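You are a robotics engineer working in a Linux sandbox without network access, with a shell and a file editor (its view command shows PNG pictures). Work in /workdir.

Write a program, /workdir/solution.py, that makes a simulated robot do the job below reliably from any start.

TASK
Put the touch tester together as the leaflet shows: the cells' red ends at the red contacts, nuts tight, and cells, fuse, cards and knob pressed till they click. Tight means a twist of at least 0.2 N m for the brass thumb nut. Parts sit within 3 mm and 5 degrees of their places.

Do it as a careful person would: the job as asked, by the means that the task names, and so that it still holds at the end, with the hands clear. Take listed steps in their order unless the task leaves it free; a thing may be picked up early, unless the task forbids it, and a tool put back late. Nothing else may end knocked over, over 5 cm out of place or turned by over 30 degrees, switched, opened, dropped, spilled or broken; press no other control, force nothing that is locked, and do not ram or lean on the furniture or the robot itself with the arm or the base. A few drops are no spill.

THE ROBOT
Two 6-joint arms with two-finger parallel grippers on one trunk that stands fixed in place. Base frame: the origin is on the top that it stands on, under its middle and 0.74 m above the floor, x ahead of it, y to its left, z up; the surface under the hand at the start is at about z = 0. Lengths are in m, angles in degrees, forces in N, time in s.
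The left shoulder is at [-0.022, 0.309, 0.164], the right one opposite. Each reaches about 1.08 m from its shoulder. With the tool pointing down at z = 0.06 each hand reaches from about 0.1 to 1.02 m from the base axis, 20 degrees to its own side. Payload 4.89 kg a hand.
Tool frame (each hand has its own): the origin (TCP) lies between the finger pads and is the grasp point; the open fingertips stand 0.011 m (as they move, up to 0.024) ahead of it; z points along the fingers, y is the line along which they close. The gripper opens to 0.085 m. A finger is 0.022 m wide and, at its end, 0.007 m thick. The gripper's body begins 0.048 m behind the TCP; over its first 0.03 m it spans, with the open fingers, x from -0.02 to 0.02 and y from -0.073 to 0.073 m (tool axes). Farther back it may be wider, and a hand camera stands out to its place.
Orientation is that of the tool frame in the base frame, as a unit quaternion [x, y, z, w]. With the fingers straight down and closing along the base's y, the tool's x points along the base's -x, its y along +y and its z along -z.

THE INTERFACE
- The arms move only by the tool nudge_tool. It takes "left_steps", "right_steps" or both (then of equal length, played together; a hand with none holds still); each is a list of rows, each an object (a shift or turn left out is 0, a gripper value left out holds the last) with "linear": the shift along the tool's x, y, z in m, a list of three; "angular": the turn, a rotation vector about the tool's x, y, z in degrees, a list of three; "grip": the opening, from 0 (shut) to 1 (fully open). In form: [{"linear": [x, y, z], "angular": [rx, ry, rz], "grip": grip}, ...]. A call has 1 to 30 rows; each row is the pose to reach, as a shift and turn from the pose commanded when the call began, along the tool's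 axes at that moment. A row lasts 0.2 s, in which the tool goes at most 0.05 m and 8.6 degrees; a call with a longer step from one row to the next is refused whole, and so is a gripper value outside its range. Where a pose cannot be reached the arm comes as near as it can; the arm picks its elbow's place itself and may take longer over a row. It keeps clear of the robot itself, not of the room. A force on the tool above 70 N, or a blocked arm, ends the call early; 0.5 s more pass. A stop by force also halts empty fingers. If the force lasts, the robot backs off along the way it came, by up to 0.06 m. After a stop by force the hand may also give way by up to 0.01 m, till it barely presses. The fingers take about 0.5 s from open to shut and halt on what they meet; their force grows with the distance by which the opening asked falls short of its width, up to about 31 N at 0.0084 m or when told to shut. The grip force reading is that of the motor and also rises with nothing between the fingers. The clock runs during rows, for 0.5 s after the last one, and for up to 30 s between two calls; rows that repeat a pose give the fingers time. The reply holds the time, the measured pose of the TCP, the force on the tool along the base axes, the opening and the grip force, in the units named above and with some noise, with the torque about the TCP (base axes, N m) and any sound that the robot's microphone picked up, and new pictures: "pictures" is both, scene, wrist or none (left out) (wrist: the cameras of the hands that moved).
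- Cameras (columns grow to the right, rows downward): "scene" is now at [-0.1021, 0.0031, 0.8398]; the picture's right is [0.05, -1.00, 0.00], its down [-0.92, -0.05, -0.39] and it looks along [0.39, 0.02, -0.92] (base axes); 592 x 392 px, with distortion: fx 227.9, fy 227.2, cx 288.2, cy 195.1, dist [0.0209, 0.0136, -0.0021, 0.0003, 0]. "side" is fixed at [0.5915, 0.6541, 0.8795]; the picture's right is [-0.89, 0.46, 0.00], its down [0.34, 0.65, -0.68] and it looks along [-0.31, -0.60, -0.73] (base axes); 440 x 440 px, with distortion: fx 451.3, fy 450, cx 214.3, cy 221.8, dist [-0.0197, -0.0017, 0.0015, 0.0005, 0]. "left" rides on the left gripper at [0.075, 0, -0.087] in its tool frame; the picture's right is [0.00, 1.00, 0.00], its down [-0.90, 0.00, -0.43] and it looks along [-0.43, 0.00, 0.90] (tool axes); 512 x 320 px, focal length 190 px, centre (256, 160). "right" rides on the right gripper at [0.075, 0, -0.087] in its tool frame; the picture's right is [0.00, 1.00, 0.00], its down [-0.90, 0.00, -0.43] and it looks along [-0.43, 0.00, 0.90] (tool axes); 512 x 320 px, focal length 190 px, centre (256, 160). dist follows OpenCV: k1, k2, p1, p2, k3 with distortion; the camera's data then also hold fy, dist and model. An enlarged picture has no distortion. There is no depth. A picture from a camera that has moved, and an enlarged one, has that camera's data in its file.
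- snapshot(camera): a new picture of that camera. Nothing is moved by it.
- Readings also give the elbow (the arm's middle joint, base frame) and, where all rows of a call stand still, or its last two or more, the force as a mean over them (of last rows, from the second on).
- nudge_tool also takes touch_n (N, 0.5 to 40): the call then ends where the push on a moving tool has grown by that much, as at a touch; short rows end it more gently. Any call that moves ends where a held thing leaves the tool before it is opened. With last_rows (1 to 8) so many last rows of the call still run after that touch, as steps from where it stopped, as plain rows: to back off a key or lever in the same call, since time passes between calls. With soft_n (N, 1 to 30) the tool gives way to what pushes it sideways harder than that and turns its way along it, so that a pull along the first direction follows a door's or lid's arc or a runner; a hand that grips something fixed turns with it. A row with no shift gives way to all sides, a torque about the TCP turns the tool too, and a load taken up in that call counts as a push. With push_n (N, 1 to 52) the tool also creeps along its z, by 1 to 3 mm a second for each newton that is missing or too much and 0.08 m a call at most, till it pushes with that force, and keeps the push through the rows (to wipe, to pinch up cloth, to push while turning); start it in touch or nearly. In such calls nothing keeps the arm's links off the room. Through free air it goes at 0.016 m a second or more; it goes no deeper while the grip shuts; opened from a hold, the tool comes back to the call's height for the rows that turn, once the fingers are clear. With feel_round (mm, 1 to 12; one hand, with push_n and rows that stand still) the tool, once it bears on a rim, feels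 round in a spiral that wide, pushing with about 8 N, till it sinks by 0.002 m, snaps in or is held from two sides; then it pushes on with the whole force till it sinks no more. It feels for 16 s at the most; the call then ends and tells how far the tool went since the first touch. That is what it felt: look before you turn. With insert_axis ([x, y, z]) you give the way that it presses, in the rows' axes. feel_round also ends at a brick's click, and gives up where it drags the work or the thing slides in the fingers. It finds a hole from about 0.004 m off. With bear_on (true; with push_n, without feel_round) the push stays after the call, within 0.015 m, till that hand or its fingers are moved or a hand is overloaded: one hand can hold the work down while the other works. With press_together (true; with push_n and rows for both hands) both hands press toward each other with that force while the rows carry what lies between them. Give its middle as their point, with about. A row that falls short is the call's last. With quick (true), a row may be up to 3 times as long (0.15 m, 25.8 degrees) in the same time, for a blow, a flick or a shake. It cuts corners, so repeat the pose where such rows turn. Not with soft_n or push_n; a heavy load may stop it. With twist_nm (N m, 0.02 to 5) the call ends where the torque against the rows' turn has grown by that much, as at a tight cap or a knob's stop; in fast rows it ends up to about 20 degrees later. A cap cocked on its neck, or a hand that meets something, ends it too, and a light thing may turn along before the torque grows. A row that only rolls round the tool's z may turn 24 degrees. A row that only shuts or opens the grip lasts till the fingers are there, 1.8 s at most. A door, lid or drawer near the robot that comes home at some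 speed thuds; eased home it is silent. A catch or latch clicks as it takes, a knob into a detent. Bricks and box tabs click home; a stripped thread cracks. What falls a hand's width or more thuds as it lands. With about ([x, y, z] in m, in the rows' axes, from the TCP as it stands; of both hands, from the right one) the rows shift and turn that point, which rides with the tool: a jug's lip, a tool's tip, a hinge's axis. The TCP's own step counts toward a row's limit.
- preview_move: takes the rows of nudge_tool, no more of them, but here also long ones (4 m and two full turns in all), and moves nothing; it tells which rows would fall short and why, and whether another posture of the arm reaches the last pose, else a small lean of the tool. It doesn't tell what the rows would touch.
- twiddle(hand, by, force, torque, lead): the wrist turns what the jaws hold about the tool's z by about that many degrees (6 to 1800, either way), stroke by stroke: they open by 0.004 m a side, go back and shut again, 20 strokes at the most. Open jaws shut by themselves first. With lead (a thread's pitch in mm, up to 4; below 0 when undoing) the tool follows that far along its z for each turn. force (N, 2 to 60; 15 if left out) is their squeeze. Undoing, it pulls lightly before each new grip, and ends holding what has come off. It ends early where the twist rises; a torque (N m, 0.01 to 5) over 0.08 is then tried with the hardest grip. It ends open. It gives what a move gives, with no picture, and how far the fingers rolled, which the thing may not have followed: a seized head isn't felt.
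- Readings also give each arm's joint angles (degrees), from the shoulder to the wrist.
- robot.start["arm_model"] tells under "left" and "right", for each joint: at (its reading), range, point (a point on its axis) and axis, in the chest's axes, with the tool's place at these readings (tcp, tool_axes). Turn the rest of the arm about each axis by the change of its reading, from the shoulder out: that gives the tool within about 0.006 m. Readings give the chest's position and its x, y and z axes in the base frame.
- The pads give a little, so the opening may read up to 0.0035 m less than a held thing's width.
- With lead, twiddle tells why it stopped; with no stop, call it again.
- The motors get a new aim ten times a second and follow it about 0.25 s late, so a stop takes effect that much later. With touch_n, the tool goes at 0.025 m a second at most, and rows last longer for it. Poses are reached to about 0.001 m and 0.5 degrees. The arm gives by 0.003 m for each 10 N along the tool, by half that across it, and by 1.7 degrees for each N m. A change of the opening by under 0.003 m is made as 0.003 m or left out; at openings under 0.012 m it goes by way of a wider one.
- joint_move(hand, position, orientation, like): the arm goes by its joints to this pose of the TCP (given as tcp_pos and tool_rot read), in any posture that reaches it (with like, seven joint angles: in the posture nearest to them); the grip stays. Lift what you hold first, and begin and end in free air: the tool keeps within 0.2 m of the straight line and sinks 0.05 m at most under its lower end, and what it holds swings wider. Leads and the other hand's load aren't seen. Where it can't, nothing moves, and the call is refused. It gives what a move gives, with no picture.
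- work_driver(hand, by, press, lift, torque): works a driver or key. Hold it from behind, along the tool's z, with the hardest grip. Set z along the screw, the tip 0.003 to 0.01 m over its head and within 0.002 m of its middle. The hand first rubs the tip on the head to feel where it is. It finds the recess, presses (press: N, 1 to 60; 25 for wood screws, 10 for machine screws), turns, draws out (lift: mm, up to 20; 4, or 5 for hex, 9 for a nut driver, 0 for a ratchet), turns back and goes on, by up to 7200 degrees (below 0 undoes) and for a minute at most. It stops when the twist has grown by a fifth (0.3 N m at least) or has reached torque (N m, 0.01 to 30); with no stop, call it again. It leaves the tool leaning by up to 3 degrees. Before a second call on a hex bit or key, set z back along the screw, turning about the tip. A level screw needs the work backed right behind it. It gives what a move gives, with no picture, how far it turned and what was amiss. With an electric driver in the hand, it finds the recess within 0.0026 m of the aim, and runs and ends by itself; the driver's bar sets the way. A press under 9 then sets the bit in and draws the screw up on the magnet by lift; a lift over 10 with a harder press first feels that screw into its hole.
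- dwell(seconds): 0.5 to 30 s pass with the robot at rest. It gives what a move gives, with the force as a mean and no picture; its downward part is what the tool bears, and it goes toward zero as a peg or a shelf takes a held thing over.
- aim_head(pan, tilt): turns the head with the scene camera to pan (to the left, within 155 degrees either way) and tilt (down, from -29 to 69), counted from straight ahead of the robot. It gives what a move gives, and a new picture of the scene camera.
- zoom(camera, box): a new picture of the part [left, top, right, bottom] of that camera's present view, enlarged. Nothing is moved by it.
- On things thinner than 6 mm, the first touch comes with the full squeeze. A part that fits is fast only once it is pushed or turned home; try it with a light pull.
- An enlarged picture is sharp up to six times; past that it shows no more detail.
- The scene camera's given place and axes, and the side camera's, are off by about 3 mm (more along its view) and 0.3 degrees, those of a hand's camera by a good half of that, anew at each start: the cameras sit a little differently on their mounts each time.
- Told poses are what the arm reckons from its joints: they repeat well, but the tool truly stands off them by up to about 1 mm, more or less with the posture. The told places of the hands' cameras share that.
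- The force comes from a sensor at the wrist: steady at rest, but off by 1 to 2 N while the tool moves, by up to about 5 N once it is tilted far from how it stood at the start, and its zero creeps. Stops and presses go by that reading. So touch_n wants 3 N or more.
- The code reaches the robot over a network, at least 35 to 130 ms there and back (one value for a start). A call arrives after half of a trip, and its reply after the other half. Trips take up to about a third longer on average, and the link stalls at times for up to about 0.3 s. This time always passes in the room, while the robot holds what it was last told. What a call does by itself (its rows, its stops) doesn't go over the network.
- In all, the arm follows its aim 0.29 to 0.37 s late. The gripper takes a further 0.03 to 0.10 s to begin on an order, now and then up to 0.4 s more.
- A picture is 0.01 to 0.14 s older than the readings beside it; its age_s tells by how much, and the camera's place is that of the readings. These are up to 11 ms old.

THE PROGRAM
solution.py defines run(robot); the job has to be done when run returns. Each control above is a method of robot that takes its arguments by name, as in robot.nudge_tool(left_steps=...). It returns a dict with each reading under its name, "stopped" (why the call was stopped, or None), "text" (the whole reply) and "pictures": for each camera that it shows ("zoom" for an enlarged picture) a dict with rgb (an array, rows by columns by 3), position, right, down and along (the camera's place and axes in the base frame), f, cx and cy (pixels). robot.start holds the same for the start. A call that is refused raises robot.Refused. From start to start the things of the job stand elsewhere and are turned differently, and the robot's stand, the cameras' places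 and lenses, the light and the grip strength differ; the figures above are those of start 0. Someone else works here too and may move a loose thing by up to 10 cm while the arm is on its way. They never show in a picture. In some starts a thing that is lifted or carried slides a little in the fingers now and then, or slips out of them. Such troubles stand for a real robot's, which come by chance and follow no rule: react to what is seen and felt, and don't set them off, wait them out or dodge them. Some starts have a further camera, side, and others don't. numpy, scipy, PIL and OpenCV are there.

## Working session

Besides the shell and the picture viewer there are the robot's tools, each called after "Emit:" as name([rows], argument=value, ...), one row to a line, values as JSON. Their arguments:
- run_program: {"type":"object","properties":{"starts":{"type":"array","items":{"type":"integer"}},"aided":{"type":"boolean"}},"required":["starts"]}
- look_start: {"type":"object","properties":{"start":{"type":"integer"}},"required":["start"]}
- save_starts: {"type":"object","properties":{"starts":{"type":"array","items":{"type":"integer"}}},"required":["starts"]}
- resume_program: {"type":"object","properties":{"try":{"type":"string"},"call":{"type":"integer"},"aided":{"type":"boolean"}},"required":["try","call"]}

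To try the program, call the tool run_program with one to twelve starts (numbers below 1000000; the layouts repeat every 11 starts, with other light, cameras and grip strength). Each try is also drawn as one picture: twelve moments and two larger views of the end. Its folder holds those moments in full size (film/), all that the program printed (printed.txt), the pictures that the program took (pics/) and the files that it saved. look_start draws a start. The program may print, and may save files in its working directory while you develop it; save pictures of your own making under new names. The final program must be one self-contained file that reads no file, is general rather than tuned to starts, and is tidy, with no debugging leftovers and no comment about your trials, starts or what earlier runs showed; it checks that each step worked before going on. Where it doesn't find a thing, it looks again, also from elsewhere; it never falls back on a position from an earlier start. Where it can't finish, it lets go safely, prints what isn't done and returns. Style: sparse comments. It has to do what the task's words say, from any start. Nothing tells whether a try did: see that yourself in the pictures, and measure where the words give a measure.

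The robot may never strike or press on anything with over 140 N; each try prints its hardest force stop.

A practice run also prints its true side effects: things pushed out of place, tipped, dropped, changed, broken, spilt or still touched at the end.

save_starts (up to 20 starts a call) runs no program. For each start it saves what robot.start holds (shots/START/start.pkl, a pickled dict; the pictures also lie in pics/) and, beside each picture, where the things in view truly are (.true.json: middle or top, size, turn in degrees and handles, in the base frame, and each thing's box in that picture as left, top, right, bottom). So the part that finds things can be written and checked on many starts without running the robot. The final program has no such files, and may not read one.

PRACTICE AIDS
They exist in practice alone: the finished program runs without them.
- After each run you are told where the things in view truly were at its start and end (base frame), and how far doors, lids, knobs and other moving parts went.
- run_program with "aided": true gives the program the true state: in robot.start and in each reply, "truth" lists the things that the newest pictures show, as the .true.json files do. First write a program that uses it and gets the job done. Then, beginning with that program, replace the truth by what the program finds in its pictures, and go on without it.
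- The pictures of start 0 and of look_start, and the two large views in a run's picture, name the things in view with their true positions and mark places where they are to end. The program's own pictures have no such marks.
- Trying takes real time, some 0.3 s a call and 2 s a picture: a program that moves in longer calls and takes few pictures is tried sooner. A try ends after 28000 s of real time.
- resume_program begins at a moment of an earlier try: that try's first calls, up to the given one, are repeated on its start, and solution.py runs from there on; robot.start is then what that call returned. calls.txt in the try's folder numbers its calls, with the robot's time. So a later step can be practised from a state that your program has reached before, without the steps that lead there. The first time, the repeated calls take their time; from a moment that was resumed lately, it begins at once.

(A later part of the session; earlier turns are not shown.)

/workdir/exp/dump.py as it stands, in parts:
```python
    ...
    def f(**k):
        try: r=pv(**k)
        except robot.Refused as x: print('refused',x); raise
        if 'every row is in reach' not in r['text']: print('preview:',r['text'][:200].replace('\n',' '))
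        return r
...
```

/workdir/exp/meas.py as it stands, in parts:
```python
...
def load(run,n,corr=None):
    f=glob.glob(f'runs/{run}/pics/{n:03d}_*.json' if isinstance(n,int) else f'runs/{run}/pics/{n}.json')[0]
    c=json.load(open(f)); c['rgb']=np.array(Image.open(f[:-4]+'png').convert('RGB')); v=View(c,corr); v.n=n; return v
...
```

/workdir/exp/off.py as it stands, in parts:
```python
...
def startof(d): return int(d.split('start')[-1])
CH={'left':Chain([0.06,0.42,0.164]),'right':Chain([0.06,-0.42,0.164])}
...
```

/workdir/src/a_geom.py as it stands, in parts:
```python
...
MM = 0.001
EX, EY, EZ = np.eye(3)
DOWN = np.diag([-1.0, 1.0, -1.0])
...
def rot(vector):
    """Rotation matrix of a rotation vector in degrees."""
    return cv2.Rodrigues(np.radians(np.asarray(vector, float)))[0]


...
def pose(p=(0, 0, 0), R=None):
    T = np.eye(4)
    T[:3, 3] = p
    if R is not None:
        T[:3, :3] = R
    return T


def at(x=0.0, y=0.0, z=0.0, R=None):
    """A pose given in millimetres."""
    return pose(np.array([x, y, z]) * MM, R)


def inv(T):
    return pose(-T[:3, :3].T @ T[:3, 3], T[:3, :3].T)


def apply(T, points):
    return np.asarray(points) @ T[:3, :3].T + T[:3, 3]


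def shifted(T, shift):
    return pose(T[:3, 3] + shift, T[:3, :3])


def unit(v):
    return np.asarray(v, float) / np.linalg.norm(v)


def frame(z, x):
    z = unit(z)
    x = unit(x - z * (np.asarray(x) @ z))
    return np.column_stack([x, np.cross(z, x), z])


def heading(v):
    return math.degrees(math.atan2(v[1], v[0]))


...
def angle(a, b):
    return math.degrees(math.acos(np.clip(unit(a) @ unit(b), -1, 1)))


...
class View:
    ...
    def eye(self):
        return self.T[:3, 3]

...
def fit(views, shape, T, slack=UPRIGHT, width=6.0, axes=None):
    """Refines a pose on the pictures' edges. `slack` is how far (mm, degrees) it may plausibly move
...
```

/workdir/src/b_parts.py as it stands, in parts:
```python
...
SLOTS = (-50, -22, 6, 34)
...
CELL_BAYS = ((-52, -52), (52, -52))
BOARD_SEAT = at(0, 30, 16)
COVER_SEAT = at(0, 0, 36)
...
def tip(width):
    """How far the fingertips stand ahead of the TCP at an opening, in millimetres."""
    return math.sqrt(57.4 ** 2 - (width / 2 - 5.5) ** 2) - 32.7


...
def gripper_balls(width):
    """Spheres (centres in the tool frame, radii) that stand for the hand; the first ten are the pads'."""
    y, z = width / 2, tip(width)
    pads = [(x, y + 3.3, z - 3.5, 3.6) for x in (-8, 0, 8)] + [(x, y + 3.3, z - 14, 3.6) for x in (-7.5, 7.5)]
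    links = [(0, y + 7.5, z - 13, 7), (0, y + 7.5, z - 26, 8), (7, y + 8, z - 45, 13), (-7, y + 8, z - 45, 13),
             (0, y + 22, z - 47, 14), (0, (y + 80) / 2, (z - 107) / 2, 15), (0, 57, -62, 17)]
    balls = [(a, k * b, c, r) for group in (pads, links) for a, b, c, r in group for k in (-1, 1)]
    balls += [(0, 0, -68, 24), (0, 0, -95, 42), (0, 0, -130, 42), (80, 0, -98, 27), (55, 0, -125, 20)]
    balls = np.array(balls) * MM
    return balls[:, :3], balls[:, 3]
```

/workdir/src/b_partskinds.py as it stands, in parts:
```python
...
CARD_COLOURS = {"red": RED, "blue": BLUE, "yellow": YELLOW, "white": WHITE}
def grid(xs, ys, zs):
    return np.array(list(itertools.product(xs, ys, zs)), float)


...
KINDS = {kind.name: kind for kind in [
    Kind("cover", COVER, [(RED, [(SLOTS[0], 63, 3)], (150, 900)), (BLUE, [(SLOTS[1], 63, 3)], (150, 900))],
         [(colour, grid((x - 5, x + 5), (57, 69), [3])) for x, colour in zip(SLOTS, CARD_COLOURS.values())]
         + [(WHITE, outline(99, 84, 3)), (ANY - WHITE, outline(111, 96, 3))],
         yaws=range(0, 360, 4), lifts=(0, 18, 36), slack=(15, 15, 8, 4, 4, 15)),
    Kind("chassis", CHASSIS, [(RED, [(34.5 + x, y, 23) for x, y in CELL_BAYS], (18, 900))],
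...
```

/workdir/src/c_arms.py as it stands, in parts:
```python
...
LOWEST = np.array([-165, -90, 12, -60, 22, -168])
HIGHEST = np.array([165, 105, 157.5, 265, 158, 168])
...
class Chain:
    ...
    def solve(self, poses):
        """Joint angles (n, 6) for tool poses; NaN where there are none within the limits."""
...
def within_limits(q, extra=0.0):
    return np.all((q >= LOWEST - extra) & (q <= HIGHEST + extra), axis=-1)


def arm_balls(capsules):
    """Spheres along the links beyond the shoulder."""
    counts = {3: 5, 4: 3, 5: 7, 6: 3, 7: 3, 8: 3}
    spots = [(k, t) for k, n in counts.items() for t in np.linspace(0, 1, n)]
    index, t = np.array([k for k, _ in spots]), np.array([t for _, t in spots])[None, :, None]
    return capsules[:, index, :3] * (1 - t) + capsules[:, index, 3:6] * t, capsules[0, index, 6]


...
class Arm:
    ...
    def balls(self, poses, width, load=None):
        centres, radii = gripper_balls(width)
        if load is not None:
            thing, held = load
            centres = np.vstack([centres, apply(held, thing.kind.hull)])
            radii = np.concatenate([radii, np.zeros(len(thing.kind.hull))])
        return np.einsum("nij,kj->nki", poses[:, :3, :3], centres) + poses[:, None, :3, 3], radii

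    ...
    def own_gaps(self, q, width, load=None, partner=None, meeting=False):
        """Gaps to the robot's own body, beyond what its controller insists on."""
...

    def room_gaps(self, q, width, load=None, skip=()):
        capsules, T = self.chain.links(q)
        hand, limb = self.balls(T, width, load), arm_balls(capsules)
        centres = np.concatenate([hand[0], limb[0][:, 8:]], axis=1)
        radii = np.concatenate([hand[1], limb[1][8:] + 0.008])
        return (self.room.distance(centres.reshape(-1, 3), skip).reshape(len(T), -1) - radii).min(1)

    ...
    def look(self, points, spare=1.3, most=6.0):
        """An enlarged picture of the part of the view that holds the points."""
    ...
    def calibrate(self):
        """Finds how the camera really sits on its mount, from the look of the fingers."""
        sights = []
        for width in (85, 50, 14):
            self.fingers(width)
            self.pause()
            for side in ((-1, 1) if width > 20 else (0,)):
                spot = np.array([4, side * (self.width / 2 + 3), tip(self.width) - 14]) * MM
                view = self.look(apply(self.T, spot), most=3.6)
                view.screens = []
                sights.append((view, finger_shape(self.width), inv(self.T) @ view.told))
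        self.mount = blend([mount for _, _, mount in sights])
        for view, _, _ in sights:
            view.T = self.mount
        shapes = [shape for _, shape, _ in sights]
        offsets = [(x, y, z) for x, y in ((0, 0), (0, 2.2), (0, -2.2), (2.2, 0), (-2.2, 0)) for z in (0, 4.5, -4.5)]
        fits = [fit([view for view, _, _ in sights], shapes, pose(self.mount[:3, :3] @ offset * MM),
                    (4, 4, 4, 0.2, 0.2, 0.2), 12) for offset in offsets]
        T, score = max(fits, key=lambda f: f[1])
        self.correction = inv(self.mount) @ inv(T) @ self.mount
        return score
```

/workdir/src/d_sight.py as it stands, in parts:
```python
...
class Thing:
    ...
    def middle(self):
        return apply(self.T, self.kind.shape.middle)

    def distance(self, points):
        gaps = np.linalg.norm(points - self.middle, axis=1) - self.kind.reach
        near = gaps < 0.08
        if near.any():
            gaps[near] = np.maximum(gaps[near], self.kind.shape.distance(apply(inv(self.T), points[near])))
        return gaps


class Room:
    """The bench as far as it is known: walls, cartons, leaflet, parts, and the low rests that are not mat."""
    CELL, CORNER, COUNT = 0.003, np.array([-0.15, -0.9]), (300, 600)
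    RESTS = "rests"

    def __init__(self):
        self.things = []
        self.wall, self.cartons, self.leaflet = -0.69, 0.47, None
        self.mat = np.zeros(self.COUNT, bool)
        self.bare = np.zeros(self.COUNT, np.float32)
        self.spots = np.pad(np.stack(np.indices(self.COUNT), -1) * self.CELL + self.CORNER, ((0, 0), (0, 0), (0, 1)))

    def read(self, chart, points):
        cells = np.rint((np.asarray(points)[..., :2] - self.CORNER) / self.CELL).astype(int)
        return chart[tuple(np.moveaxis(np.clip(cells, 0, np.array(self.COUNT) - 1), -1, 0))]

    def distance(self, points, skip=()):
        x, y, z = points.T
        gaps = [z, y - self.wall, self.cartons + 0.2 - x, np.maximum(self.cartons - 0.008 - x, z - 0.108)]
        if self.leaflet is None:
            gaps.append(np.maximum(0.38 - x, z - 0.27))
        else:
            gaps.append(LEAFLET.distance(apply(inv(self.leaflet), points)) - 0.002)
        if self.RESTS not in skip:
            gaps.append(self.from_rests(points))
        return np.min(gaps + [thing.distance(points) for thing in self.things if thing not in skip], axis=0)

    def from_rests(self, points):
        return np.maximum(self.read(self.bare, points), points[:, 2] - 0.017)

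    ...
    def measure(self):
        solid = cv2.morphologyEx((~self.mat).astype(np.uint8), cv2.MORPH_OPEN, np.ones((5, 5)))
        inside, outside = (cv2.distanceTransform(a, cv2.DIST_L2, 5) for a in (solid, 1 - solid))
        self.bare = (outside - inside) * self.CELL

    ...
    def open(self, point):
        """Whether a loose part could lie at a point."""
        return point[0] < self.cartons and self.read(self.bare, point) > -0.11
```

```bash
cd /workdir && python - <<'E'
p='src/c_arms.py'; s=open(p).read()
old=s[s.index("        offsets = [(x, y, z) for x, y in ((0, 0), (0, 2.2)"):s.index("        self.correction = inv(self.mount) @ inv(T)")]
new='''        views, T, score = [view for view, _, _ in sights], np.eye(4), 0.0
        for step, width in ((2.2, 12), (0.7, 5)):
            offsets = np.array([p for p in grid(*[(0, -step, step)] * 3) if not (p[0] and p[1])]) * (1, 1, 2) * MM
            fits = [fit(views, shapes, shifted(T, self.mount[:3, :3] @ offset), (4, 4, 4, 0.2, 0.2, 0.2), width)
                    for offset in offsets]
            T, score = max(fits + [(T, score)], key=lambda f: f[1])
'''
s=s.replace(old,new); open(p,'w').write(s)
E
cat > src/b_partsgrips.py <<'E'
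E
rm src/b_partsgrips.py
cat > src/f_plan.py <<'E'


# ---------------------------------------------------------------- grips and seats

TILTS = (0, 10, -10, 20, -20, 30, -30, 38, -38, 45, 52, 60)


class Grip:
    """The tool's pose in a part's frame. The pads close along `closing` round `centre`, reach `depth` past it
    along `inward`, and are tilted about the closing line; a positive tilt has the camera on the upper side."""

    def __init__(self, closing, inward, centre, depth, width, cost, tilt):
        R = frame(inward, np.cross(closing, inward)) @ rot(EY * tilt)
        corner = np.array([-6.5 * np.clip(tilt / 30, -1, 1), 0, tip(width) - 4.5])
        sunk = depth - 4.5 - (6.5 - abs(corner[0])) * abs(math.sin(math.radians(tilt)))
        self.T = at(*(centre + sunk * inward - R @ corner), R)
        self.width, self.cost = width, cost + 0.1 * abs(tilt)


def grips(*specs):
    return [Grip(closing * k, inward, np.array(centre, float), depth, width, cost, tilt)
            for closing, inwards, centre, depth, width, cost in specs
            for inward in inwards for k in (1, -1) for tilt in TILTS]


def turns(axis, degrees):
    return [pose(R=rot(axis * a)) for a in degrees]


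class Fitting:
    """How a kind of part is held and put in. `turns` leave it as it is. It meets its mouth `entry` above its seat,
    and may be let go `slack` above it, to be pressed home with the fingertips at `button`."""

    def __init__(self, grips, turns, entry, slack=0.0, button=None):
        self.grips, self.turns, self.entry, self.slack, self.button = grips, turns, entry * MM, slack * MM, button


FITTINGS = {
    "board": Fitting(grips((EY, [-EZ], (6, 0, 8), 4.5, 38.1, 0), (EY, [-EZ], (-22, 0, 8), 4.5, 38.1, 25),
                           (EX, [-EZ], (6, 0, 8), 3.5, 9.1, 15)), turns(EZ, [0]), 7),
    "cell": Fitting(grips((EY, [-EZ], (0, 0, 0), 6, 18, 0), (EY, [-EZ], (0, 0, 0), 3.5, 18, 10),
                          (EY, [-EZ], (16, 0, 0), 5, 18, 20), (EY, [-EZ], (-16, 0, 0), 5, 18, 20),
                          (EX, [-EZ], (0, 0, 0), 5, 65, 30)), turns(EX, (0, 15, -15, 30, -30)), 15, 3, (0, 0, 9)),
    "fuse": Fitting(grips((EY, [EX, -EX], (0, 0, 15.5), 1.5, 19, 0), (EY, [-EZ, EZ], (0, 0, 13.7), 4, 19, 0),
                          (EX, [-EZ, EZ], (0, 0, 13.7), 4, 4.6, 0), (EX, [EY, -EY], (0, 0, 14.5), 3, 4.6, 5),
                          (EZ, [EX, -EX], (0, 0, 9.9), 1.5, 19.85, 10)), turns(EZ, (0, 180)), 7.6, 3, (0, 0, 19.85)),
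    "cover": Fitting(grips((EY, [-EZ], (0, -30, 22.5), 8, 11.6, 0), (EX, [-EZ], (0, -30, 18), 8, 64, 15)),
                     turns(EZ, [0]), 16),
    "nut": Fitting(grips((EY, [-EZ], (0, 0, 10), 6, 25.4, 0)), turns(EZ, range(0, 360, 20)), 12),
    "card": Fitting(grips((EX, [-EZ], (0, 0, 34), 6, 8.1, 0), (EX, [EY, -EY, EZ], (0, 0, 35), 4, 8.1, 20),
                          (EY, [-EZ, EZ], (0, 0, 34), 6, 30, 20), (EY, [EX, -EX], (0, 0, 35.5), 3, 30, 20)),
                    turns(EZ, (0, 180)), 21.3, 5, (0, 0, 42)),
    "knob": Fitting(grips((EY, [-EZ], (0, 0, 9), 5, 21.7, 0)), turns(EZ, range(0, 360, 20)), 11, 3, (0, 0, 16))}


def fitting(thing):
    return FITTINGS[thing.kind.name.split()[-1]]


def pad_points(width):
    """Points on the fingers' ends, in the tool frame."""
    rim = [(x, 0) for x in (0, 3.3, 6.5)] + [(8.2, 0.35), (9.7, 1.3), (10.65, 2.8)] + [(11, z) for z in range(5, 36, 5)]
    points = [(x, y, z) for x, z in rim for y in (0, 3.3, 6.6)]
    points += [(x, y, z) for x in (0, 3.5, 7) for y, z in ((11.55, 6.4), (13.55, 11.4), (13.55, 18), (13.55, 25))]
    points = np.array(points) * (1, 1, -1) + (0, width / 2, tip(width))
    return np.vstack([points * (i, j, 1) for i in (-1, 1) for j in (-1, 1)]) * MM


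class Reach:
    """A way down to a part's pose with a grip: the tool's pose there, the opening, and how awkward it is."""

    def __init__(self, cost, T, opening, part):
        self.cost, self.T, self.opening, self.part = cost, T, opening, part


def reaches(arm, thing, grip, places, rise, aboard):
    """The ways in which an arm can hold a thing by a grip at any of some poses, and go `rise` straight up."""
    places = np.array(places)
    tools = places @ grip.T
    tilts = np.degrees(np.arccos(np.clip(-tools[:, 2, 2], -1, 1)))
    heights = np.array([0, 0.005, 0.012, 0.025, rise])
    found = []
    for place, tool, tilt in zip(places, tools, tilts):
        if tilt > 66 or abs(tool[2, 1]) > 0.55:
            continue
        column = np.array([shifted(tool, EZ * h) for h in heights])
        q = arm.chain.solve(column)
        if not within_limits(q, -2).all():
            continue
        for room in (7, 4, 2.5):
            opening = min(grip.width + 2 * room, 85)
            own = arm.own_gaps(q, opening).min()
            if own < 0:
                continue
            pads = np.vstack([apply(T, pad_points(opening)) for T in column[:3]] + [apply(tool, pad_points(grip.width))])
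            links = arm.room_gaps(q, opening, skip=(thing, Room.RESTS), pads=False).min()
            tight = min(arm.room.distance(pads, (thing, Room.RESTS, Room.TABLE)).min(), links - 1 * MM)
            itself = Thing(thing.kind, place).distance(apply(tool, pad_points(opening))).min()
            if tight > 0.7 * MM and pads[:, 2].min() > 0.6 * MM and itself > 0.5 * MM:
                sunk = 0.0 if aboard else np.mean(arm.room.from_rests(pads) < 0)
                cramped = np.maximum(0, 1 - np.array([tight / 0.004, own / 0.015, links / 0.012,
                                                      np.minimum(q - LOWEST, HIGHEST - q).min() / 10])).sum()
                cost = tilt * (1 if aboard else 0.4) + 12 * cramped + 3 * (7 - room) + (sunk > 0) * 25 + 200 * sunk
                found.append(Reach(cost + 60 * abs(tool[2, 1]), tool, opening, place))
                if not sunk and tight > 0.002:
                    break
    return sorted(found, key=lambda r: r.cost)


class Plan:
    def __init__(self, arm, grip, pick, put, cost=0.0):
        self.arm, self.grip, self.pick, self.put = arm, grip, pick, put
        turn = np.abs(np.diff(arm.chain.solve([pick.T, put.T]), axis=0))[0, 5]
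        self.cost = cost + grip.cost + pick.cost + put.cost + 0.03 * turn
E
python - <<'E'
p='/workdir/src/c_arms.py'; s=open(p).read()
s=s.replace('''    def room_gaps(self, q, width, load=None, skip=()):
        capsules, T = self.chain.links(q)
        hand, limb = self.balls(T, width, load), arm_balls(capsules)
        centres = np.concatenate([hand[0], limb[0][:, 8:]], axis=1)
        radii = np.concatenate([hand[1], limb[1][8:] + 0.008])
''','''    def room_gaps(self, q, width, load=None, skip=(), pads=True):
        capsules, T = self.chain.links(q)
        hand, limb = self.balls(T, width, load), arm_balls(capsules)
        first = 0 if pads else 14
        centres = np.concatenate([hand[0][:, first:], limb[0][:, 8:]], axis=1)
        radii = np.concatenate([hand[1][first:], limb[1][8:] + 0.008])
''')
open(p,'w').write(s)
p='/workdir/src/d_sight.py'; s=open(p).read()
s=s.replace('''    RESTS = "rests"
''','''    RESTS, TABLE = "rests", "table"
''')
s=s.replace('''        gaps = [z, y - self.wall, self.cartons + 0.2 - x, np.maximum(self.cartons - 0.008 - x, z - 0.108)]
''','''        gaps = [y - self.wall, self.cartons + 0.2 - x, np.maximum(self.cartons - 0.008 - x, z - 0.108)]
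        if self.TABLE not in skip:
            gaps.append(z)
''')
open(p,'w').write(s)
p='/workdir/src/b_parts.py'; s=open(p).read()
s=s.replace("the first ten are the pads'","the first 14 are the fingers' ends")
open(p,'w').write(s)
E
cat >> exp/off.py <<'E'
class FakeArm(Arm):
    def __init__(self,name,room):
        self.name,self.room,self.chain=name,room,CH[name]; self.load=None; self.width=85
        self.T=pose(np.array([0.4,-0.52,0.35])*self.chain.flip,DOWN); self.aim=self.T.copy()
def fakeworld(d):
    D=pickle.load(open(d+'/look.pkl','rb')); room=Room()
    room.mat,room.wall,room.cartons,room.leaflet=D['room']; room.measure()
    room.things=[Thing(KINDS[n],T) for n,T0,T,_ in D['close']]
    arms=[FakeArm(n,room) for n in ('left','right')]; arms[0].other,arms[1].other=arms[::-1]
    return room,arms
LOOKS=sorted(glob.glob('/workdir/runs/01[12]_start*'),key=lambda d:startof(d)%11)
E
cat > exp/q1.py <<'E'
exec(open('/workdir/exp/off.py').read())
SEATS=[('board',BOARD_SEAT),('cell',at(-52,-52,21)),('cell',at(52,-52,21)),('fuse',at(0,-52,10.3)),('cover',COVER_SEAT),('nut',at(-88,-20,39)),('nut',at(88,-20,39))]+[(c+' card',at(x,30,17.7)) for c,x in zip(CARD_COLOURS,SLOTS)]+[('knob',at(60,30,41))]
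def normal(t):
    n=t.kind.name
    if n=='cell':
        x=t.T[:3,0]; y=unit(np.cross(EZ,x)); t.T=pose(t.T[:3,3],np.column_stack([x,y,np.cross(x,y)]))
    if n in('nut','knob'): t.T=pose(t.T[:3,3])
for d in LOOKS[int(sys.argv[1])::2]:
    room,arms=fakeworld(d); ch=[t for t in room.things if t.kind.name=='chassis'][0]; done=[]
    print('L',startof(d)%11,'chassis',ch.T[:2,3].round(2),round(heading(ch.T[:3,0])))
    for name,seat in SEATS:
        t=[t for t in room.things if t.kind.name==name and t not in done][0]; normal(t); f=fitting(t); S=ch.T@seat; t0=time.time()
        plans=[]; np_=0
        for arm in arms:
            for g in f.grips:
                picks=reaches(arm,t,g,[t.T@u for u in f.turns],0.05,False)
                np_+=bool(picks)
                puts=picks and reaches(arm,t,g,[shifted(S,EZ*f.slack)@u for u in f.turns],0.05,True)
                if puts: plans.append(Plan(arm,g,picks[0],puts[0]))
        plans.sort(key=lambda p:p.cost)
        if plans:
            p=plans[0]
            if p.cost>30: print(f'   {name:12s} {t.middle[:2].round(2)} {p.arm.name:5s} cost {p.cost:.0f} w{p.grip.width} pick {p.pick.cost:.0f} tilt {angle(p.pick.T[:3,2],-EZ):.0f} open {p.pick.opening-p.grip.width:.0f} put {p.put.cost:.0f} tilt {angle(p.put.T[:3,2],-EZ):.0f} n={len(plans)} {time.time()-t0:.1f}s')
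        else: print(f'   {name:12s} {t.middle[:2].round(2)} NONE picks {np_} {time.time()-t0:.1f}s')
        t.T=S; done.append(t)
E
(python exp/q1.py 0 > /tmp/a.txt 2>&1 &  python exp/q1.py 1 > /tmp/b.txt 2>&1; wait); cat /tmp/a.txt /tmp/b.txt
```

```text
L 0 chassis [ 0.29 -0.07] 2
   fuse         [ 0.16 -0.27] NONE picks 16 1.3s
   nut          [0.26 0.34] right cost 32 w25.4 pick 14 tilt 10 open 14 put 10 tilt 10 n=34 6.3s
   nut          [0.17 0.34] left  cost 58 w25.4 pick 21 tilt 30 open 14 put 30 tilt 30 n=14 4.6s
   knob         [0.22 0.45] right cost 41 w21.7 pick 14 tilt 20 open 14 put 20 tilt 20 n=30 12.2s
L 2 chassis [0.31 0.06] -82
   board        [ 0.08 -0.17] right cost 32 w38.1 pick 20 tilt 16 open 14 put 10 tilt 10 n=19 0.6s
   cell         [ 0.16 -0.34] right cost 76 w18 pick 23 tilt 38 open 14 put 44 tilt 38 n=14 5.4s
   fuse         [ 0.29 -0.13] NONE picks 140 2.2s
   knob         [0.2  0.44] right cost 44 w21.7 pick 16 tilt 20 open 14 put 20 tilt 20 n=28 10.1s
L 4 chassis [ 0.31 -0.06] 178
   cell         [ 0.3  -0.42] left  cost 44 w18 pick 39 tilt 1 open 14 put 0 tilt 0 n=41 14.7s
   fuse         [ 0.36 -0.27] NONE picks 86 1.8s
   cover        [0.2  0.22] left  cost 46 w11.6 pick 23 tilt 20 open 14 put 20 tilt 20 n=13 0.4s
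   nut          [0.19 0.39] left  cost 62 w25.4 pick 21 tilt 30 open 14 put 30 tilt 30 n=18 5.5s
L 6 chassis [ 0.3  -0.05] -100
   board        [ 0.09 -0.22] right cost 83 w38.1 pick 20 tilt 42 open 14 put 57 tilt 52 n=14 0.5s
   fuse         [ 0.38 -0.25] NONE picks 118 1.9s
   nut          [0.09 0.3 ] left  cost 65 w25.4 pick 21 tilt 38 open 14 put 38 tilt 38 n=10 3.0s
   red card     [ 0.31 -0.23] NONE picks 40 1.6s
   knob         [0.19 0.45] right cost 48 w21.7 pick 18 tilt 20 open 14 put 20 tilt 20 n=24 7.5s
L 8 chassis [0.23 0.04] -11
   fuse         [ 0.38 -0.15] NONE picks 0 1.9s
   cover        [0.23 0.28] left  cost 52 w11.6 pick 17 tilt 30 open 14 put 30 tilt 30 n=11 0.3s
   nut          [0.01 0.28] right cost 33 w25.4 pick 8 tilt 20 open 14 put 20 tilt 20 n=18 3.8s
   knob         [0.16 0.48] left  cost 71 w21.7 pick 26 tilt 38 open 14 put 38 tilt 38 n=10 4.4s
L 10 chassis [ 0.3  -0.16] -94
   board        [ 0.07 -0.58] right cost 57 w38.1 pick 23 tilt 31 open 14 put 30 tilt 30 n=15 0.3s
   cell         [ 0.47 -0.5 ] NONE picks 14 6.8s
   fuse         [ 0.39 -0.31] NONE picks 6 3.0s
   nut          [0.21 0.34] left  cost 55 w25.4 pick 16 tilt 30 open 14 put 30 tilt 30 n=18 4.1s
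   knob         [0.17 0.29] left  cost 54 w21.7 pick 16 tilt 30 open 14 put 30 tilt 30 n=14 5.2s
L 1 chassis [0.22 0.01] -18
   fuse         [ 0.36 -0.25] NONE picks 52 1.5s
   cover        [0.22 0.25] left  cost 38 w11.6 pick 13 tilt 20 open 14 put 20 tilt 20 n=13 0.4s
   nut          [0.24 0.52] left  cost 37 w25.4 pick 13 tilt 20 open 14 put 20 tilt 20 n=28 6.2s
   blue card    [ 0.25 -0.28] right cost 31 w8.1 pick 11 tilt 10 open 14 put 18 tilt 10 n=42 2.1s
L 3 chassis [0.3  0.01] -91
   cell         [ 0.19 -0.38] NONE picks 20 3.7s
   fuse         [ 0.43 -0.13] NONE picks 40 3.6s
   nut          [0.22 0.45] right cost 38 w25.4 pick 13 tilt 20 open 14 put 20 tilt 20 n=32 5.3s
   knob         [0.12 0.32] left  cost 72 w21.7 pick 22 tilt 45 open 14 put 45 tilt 45 n=10 4.9s
L 5 chassis [ 0.17 -0.15] -168
   board        [ 0.2  -0.51] right cost 101 w9.1 pick 34 tilt 38 open 8 put 47 tilt 38 n=4 0.2s
   fuse         [ 0.35 -0.46] NONE picks 72 0.6s
   nut          [0.07 0.24] left  cost 43 w25.4 pick 16 tilt 20 open 14 put 20 tilt 20 n=22 5.0s
L 7 chassis [0.22 0.14] -84
   cell         [ 0.25 -0.3 ] right cost 42 w18 pick 16 tilt 20 open 14 put 20 tilt 20 n=20 7.9s
   cell         [ 0.11 -0.2 ] right cost 43 w18 pick 13 tilt 20 open 14 put 24 tilt 20 n=12 8.8s
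   fuse         [ 0.25 -0.08] NONE picks 24 2.6s
L 9 chassis [0.26 0.15] 81
   cell         [ 0.12 -0.24] right cost 45 w18 pick 31 tilt 18 open 14 put 10 tilt 10 n=31 10.9s
   fuse         [ 0.38 -0.04] NONE picks 132 3.2s
   cover        [0.25 0.41] NONE picks 12 0.2s
```

```bash
cd /workdir && cat > exp/q2.py <<'E'
exec(open('/workdir/exp/off.py').read())
ch=Thing(KINDS['chassis'],np.eye(4)); cells=[Thing(KINDS['cell'],at(x,y,21)) for x,y in CELL_BAYS]
for zc in (14,15.5,17,18):
  for tilt in (38,45,52,60,65):
    g=Grip(EY,-EX,np.array([0,0,zc]),1.5,19,0,tilt)
    out=[]
    for flip in (1,-1):
        g=Grip(EY*flip,-EX,np.array([0,0,zc]),1.5,19,0,tilt)
        if (g.T[2,2]<0): break
    for slack in (0,2,3,4):
        T=at(0,-52,10.3+slack)@g.T
        for w in (19,24):
            p=apply(T,pad_points(w)); out.append('%5.1f/%4.1f'%(ch.distance(p).min()*1000,min(c.distance(p).min() for c in cells)*1000))
    c,r=gripper_balls(24)
    lying=at(z=2.3,R=rot(EY*-90))@g.T
    print(zc,tilt,round(angle(T[:3,2],-EZ)),' '.join(out),'links',round(((apply(lying,c)[:,2]-r)[14:]).min()*1000,1), 'cam',lying[2,0].round(2))
E
python exp/q2.py
```

```text
14 38 52  -1.2/ 0.6  -0.6/ 3.0  -0.0/ 0.6  -0.6/ 3.1  -0.0/ 0.6  -0.6/ 3.0  -0.0/ 0.5  -0.2/ 3.0 links 24.1 cam 0.62
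14 45 45  -0.6/ 0.6  -0.6/ 3.1  -0.0/ 0.5  -0.6/ 3.0  -0.0/ 0.6  -0.6/ 3.1   0.2/ 0.6  -0.2/ 3.1 links 20.7 cam 0.71
14 52 38   0.0/ 0.5  -0.6/ 3.1   0.2/ 0.6   0.2/ 3.0   1.1/ 0.5   1.2/ 3.0   1.5/ 0.6   1.7/ 3.1 links 17.0 cam 0.79
14 60 30   0.9/ 0.5   1.0/ 3.0   1.1/ 0.6   1.0/ 3.1   1.1/ 0.8   1.0/ 3.1   1.1/ 1.1   1.0/ 3.0 links 12.2 cam 0.87
14 65 25   0.8/ 0.6   0.7/ 3.1   0.8/ 0.6   0.7/ 3.1   1.1/ 0.5   1.3/ 3.0   1.5/ 0.5   2.3/ 3.0 links 9.1 cam 0.91
15.5 38 52  -0.0/ 0.5  -0.6/ 3.0  -0.0/ 0.5  -0.2/ 3.0  -0.0/ 0.5  -0.2/ 3.0  -0.0/ 0.6  -0.2/ 3.1 links 24.1 cam 0.62
15.5 45 45  -0.0/ 0.5  -0.6/ 3.0   0.2/ 0.6  -0.6/ 3.1   0.2/ 0.5   0.3/ 3.0   1.1/ 0.5   1.3/ 3.0 links 20.7 cam 0.71
15.5 52 38   0.2/ 0.6  -0.3/ 3.1   1.5/ 0.5   1.7/ 3.0   1.5/ 0.6   1.7/ 3.1   1.5/ 0.8   1.7/ 3.1 links 17.0 cam 0.79
15.5 60 30   1.1/ 0.5   1.0/ 3.1   1.1/ 0.9   1.0/ 3.1   1.1/ 1.2   1.3/ 3.0   1.5/ 1.2   2.3/ 3.0 links 12.2 cam 0.87
15.5 65 25   0.8/ 0.7   0.7/ 3.1   1.5/ 0.5   1.8/ 3.0   1.5/ 0.6   2.8/ 3.0   1.5/ 0.6   2.8/ 3.0 links 9.1 cam 0.91
17 38 52  -0.0/ 0.6  -0.6/ 3.0  -0.0/ 0.6  -0.2/ 3.1   0.2/ 0.7  -0.2/ 3.1   0.2/ 1.0   0.4/ 3.0 links 24.1 cam 0.62
17 45 45  -0.0/ 0.6  -0.6/ 3.1   0.6/ 0.5   0.8/ 3.0   1.5/ 0.5   1.8/ 3.1   1.5/ 0.6   2.6/ 3.1 links 20.7 cam 0.71
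17 52 38   1.1/ 0.5   1.2/ 3.0   1.5/ 0.7   1.7/ 3.1   1.5/ 0.9   1.7/ 3.1   1.5/ 1.2   1.7/ 3.0 links 17.0 cam 0.79
17 60 30   1.1/ 0.8   1.0/ 3.1   1.5/ 1.2   1.8/ 3.0   1.5/ 1.2   2.8/ 3.1   1.5/ 1.2   3.5/ 3.2 links 12.2 cam 0.87
17 65 25   1.1/ 0.5   1.3/ 3.0   1.5/ 0.6   2.8/ 3.0   1.5/ 0.8   2.8/ 3.0   1.5/ 1.1   2.8/ 3.1 links 9.1 cam 0.91
18 38 52  -0.0/ 0.5  -0.2/ 3.0   0.2/ 0.7  -0.2/ 3.1   0.2/ 1.0   0.4/ 3.0   1.2/ 1.3   1.4/ 3.1 links 24.1 cam 0.62
18 45 45   0.2/ 0.6  -0.2/ 3.1   1.5/ 0.5   1.8/ 3.1   1.5/ 0.6   2.6/ 3.1   1.5/ 0.9   2.6/ 3.4 links 20.7 cam 0.71
18 52 38   1.5/ 0.6   1.7/ 3.1   1.5/ 0.9   1.7/ 3.1   1.5/ 1.2   1.7/ 3.0   1.5/ 1.7   2.3/ 3.1 links 17.0 cam 0.79
18 60 30   1.1/ 1.1   1.0/ 3.0   1.5/ 1.2   2.8/ 3.1   1.5/ 1.2   3.5/ 3.2   1.5/ 1.3   3.5/ 3.2 links 12.2 cam 0.87
18 65 25   1.5/ 0.5   2.3/ 3.0   1.5/ 0.8   2.8/ 3.0   1.5/ 1.1   2.8/ 3.1   1.5/ 1.4   2.8/ 3.3 links 9.1 cam 0.91
```

```bash
cd /workdir
python - <<'E'
p='/workdir/src/f_plan.py'; s=open(p).read()
s=s[:s.index("class Reach:")]+'''class Reach:
    """A way down to a part's pose with a grip: the tool's pose there, the opening, and how awkward it is."""

    def __init__(self, cost, T, opening, part):
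        self.cost, self.T, self.opening, self.part = cost, T, opening, part


def lean(T):
    return np.degrees(np.arccos(np.clip(-T[..., 2, 2], -1, 1)))


def reach(arm, thing, grip, places, rise, aboard=False):
    """The best way in which an arm can hold a thing by a grip at one of some poses, and go `rise` straight up."""
    places = np.array(places)
    tools = places @ grip.T
    columns = np.repeat(tools[:, None], 5, axis=1)
    columns[:, :, 2, 3] += (0, 0.005, 0.012, 0.025, rise)
    joints = arm.chain.solve(columns).reshape(-1, 5, 6)
    spare = np.minimum(joints - LOWEST, HIGHEST - joints).min((1, 2))
    costs = lean(tools) * (1 if aboard else 0.4) + 60 * np.abs(tools[:, 2, 1]) + 0.03 * np.abs(joints[:, 0, 5])
    costs += 1.2 * np.maximum(0, 10 - spare)
    good = (spare > 2) & (lean(tools) < 66) & (np.abs(tools[:, 2, 1]) < 0.55)
    best = None
    for k, play in itertools.product(np.argsort(np.where(good, costs, 1e9))[:good.sum()], (7, 4, 2.5)):
        cost, opening = costs[k] + 3 * (7 - play), min(grip.width + 2 * play, 85)
        if best and cost > best.cost - 1:
            continue
        pads = np.vstack([apply(T, pad_points(opening)) for T in columns[k, :3]] + [apply(tools[k], pad_points(grip.width))])
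        if pads[:, 2].min() < 0.6 * MM or (own := arm.own_gaps(joints[k], opening).min()) < 0:
            continue
        links = arm.room_gaps(joints[k], opening, skip=(thing, Room.RESTS), pads=False).min()
        tight = min(arm.room.distance(pads, (thing, Room.RESTS, Room.TABLE)).min(), links - 1 * MM)
        if tight > 0.7 * MM and Thing(thing.kind, places[k]).distance(pads[:len(pads) // 4]).min() > 0.5 * MM:
            sunk = 0.0 if aboard else np.mean(arm.room.from_rests(pads) < 0)
            cost += 12 * np.maximum(0, 1 - np.array([tight / 0.004, own / 0.015, links / 0.012])).sum()
            cost += 25 * (sunk > 0) + 200 * sunk
            if not best or cost < best.cost:
                best = Reach(cost, tools[k], opening, places[k])
    return best


class Plan:
    """One arm's way to take a thing and put it somewhere."""

    def __init__(self, arm, grip, take, put):
        self.arm, self.grip, self.take, self.put = arm, grip, take, put
        self.cost = grip.cost + take.cost + put.cost


def direct(arms, thing, T, seat, hover):
    """Plans to take a thing from a pose straight to its seat, the best first."""
    how, plans = fitting(thing), []
    for grip, arm in itertools.product(sorted(how.grips, key=lambda g: g.cost), arms):
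        if lean(seat @ grip.T) > 41 or plans and grip.cost + lean(seat @ grip.T) > plans[0].cost + 10:
            continue
        put = reach(arm, thing, grip, shifted(seat, EZ * how.slack) @ how.turns, hover, True)
        take = put and reach(arm, thing, grip, T @ how.turns, RISE)
        if take:
            plans = sorted(plans + [Plan(arm, grip, take, put)], key=lambda p: p.cost)
    return plans
'''
s=s.replace('''    return [pose(R=rot(axis * a)) for a in degrees]''','''    return np.array([pose(R=rot(axis * a)) for a in degrees])''')
s=s.replace("TILTS = (","RISE = 0.05\nTILTS = (")
open(p,'w').write(s)
p='/workdir/exp/q1.py'; s=open(p).read()
a=s.index("        plans=[]; np_=0"); b=s.index("        if plans:")
s=s[:a]+"        plans=direct(arms,t,t.T,S,0.055); np_=0\n"+s[b:]
s=s.replace("p.pick","p.take")
open(p,'w').write(s)
E
(python exp/q1.py 0 > /tmp/a.txt 2>&1 &  python exp/q1.py 1 > /tmp/b.txt 2>&1; wait); cat /tmp/a.txt /tmp/b.txt | grep -v fuse
```

```text
L 0 chassis [ 0.29 -0.07] 2
   nut          [0.26 0.34] right cost 30 w25.4 pick 19 tilt 10 open 14 put 11 tilt 10 n=14 1.3s
   nut          [0.17 0.34] left  cost 59 w25.4 pick 26 tilt 30 open 14 put 30 tilt 30 n=8 1.7s
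   knob         [0.22 0.45] right cost 39 w21.7 pick 17 tilt 20 open 14 put 20 tilt 20 n=20 2.6s
L 2 chassis [0.31 0.06] -82
   board        [ 0.08 -0.17] right cost 33 w38.1 pick 21 tilt 16 open 14 put 12 tilt 10 n=12 0.7s
   cell         [ 0.16 -0.34] right cost 76 w18 pick 24 tilt 38 open 14 put 48 tilt 38 n=8 11.0s
   knob         [0.2  0.44] right cost 43 w21.7 pick 19 tilt 20 open 14 put 22 tilt 20 n=16 4.0s
L 4 chassis [ 0.31 -0.06] 178
   cell         [ 0.3  -0.42] left  cost 44 w18 pick 43 tilt 1 open 14 put 1 tilt 0 n=38 9.0s
   cover        [0.2  0.22] left  cost 46 w11.6 pick 23 tilt 20 open 14 put 21 tilt 20 n=7 0.7s
   nut          [0.19 0.39] left  cost 59 w25.4 pick 26 tilt 30 open 14 put 30 tilt 30 n=8 1.7s
L 6 chassis [ 0.3  -0.05] -100
   board        [ 0.09 -0.22] right cost 85 w38.1 pick 22 tilt 20 open 14 put 35 tilt 30 n=8 1.2s
   nut          [0.09 0.3 ] left  cost 64 w25.4 pick 21 tilt 38 open 14 put 38 tilt 38 n=4 2.0s
   red card     [ 0.31 -0.23] NONE picks 0 0.8s
   knob         [0.19 0.45] right cost 45 w21.7 pick 21 tilt 20 open 14 put 22 tilt 20 n=12 3.8s
L 8 chassis [0.23 0.04] -11
   cover        [0.23 0.28] left  cost 52 w11.6 pick 18 tilt 30 open 14 put 31 tilt 30 n=7 0.8s
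   nut          [0.01 0.28] right cost 33 w25.4 pick 9 tilt 20 open 14 put 22 tilt 20 n=12 1.9s
   knob         [0.16 0.48] left  cost 71 w21.7 pick 28 tilt 38 open 14 put 39 tilt 38 n=4 3.1s
L 10 chassis [ 0.3  -0.16] -94
   board        [ 0.07 -0.58] right cost 59 w38.1 pick 25 tilt 31 open 14 put 32 tilt 30 n=10 1.0s
   cell         [ 0.47 -0.5 ] NONE picks 0 7.5s
   nut          [0.21 0.34] left  cost 55 w25.4 pick 21 tilt 30 open 14 put 32 tilt 30 n=10 2.7s
   knob         [0.17 0.29] left  cost 54 w21.7 pick 16 tilt 30 open 14 put 35 tilt 30 n=8 4.1s
L 1 chassis [0.22 0.01] -18
   cover        [0.22 0.25] left  cost 38 w11.6 pick 15 tilt 20 open 14 put 21 tilt 20 n=7 0.6s
   nut          [0.24 0.52] left  cost 36 w25.4 pick 13 tilt 20 open 14 put 20 tilt 20 n=20 0.7s
   blue card    [ 0.25 -0.28] right cost 31 w8.1 pick 11 tilt 10 open 14 put 18 tilt 10 n=14 0.9s
L 3 chassis [0.3  0.01] -91
   cell         [ 0.19 -0.38] NONE picks 0 11.1s
   nut          [0.22 0.45] right cost 38 w25.4 pick 16 tilt 20 open 14 put 20 tilt 20 n=20 1.0s
   knob         [0.12 0.32] left  cost 72 w21.7 pick 30 tilt 38 open 14 put 39 tilt 38 n=4 4.1s
L 5 chassis [ 0.17 -0.15] -168
   board        [ 0.2  -0.51] right cost 101 w9.1 pick 34 tilt 38 open 8 put 48 tilt 38 n=1 0.5s
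   nut          [0.07 0.24] left  cost 40 w25.4 pick 17 tilt 20 open 14 put 21 tilt 20 n=16 1.8s
L 7 chassis [0.22 0.14] -84
   cell         [ 0.25 -0.3 ] right cost 44 w18 pick 21 tilt 20 open 14 put 21 tilt 20 n=13 4.5s
   cell         [ 0.11 -0.2 ] right cost 44 w18 pick 13 tilt 20 open 14 put 28 tilt 20 n=12 8.1s
L 9 chassis [0.26 0.15] 81
   cell         [ 0.12 -0.24] right cost 45 w18 pick 33 tilt 18 open 14 put 11 tilt 10 n=25 9.2s
   cover        [0.25 0.41] NONE picks 0 0.7s
```

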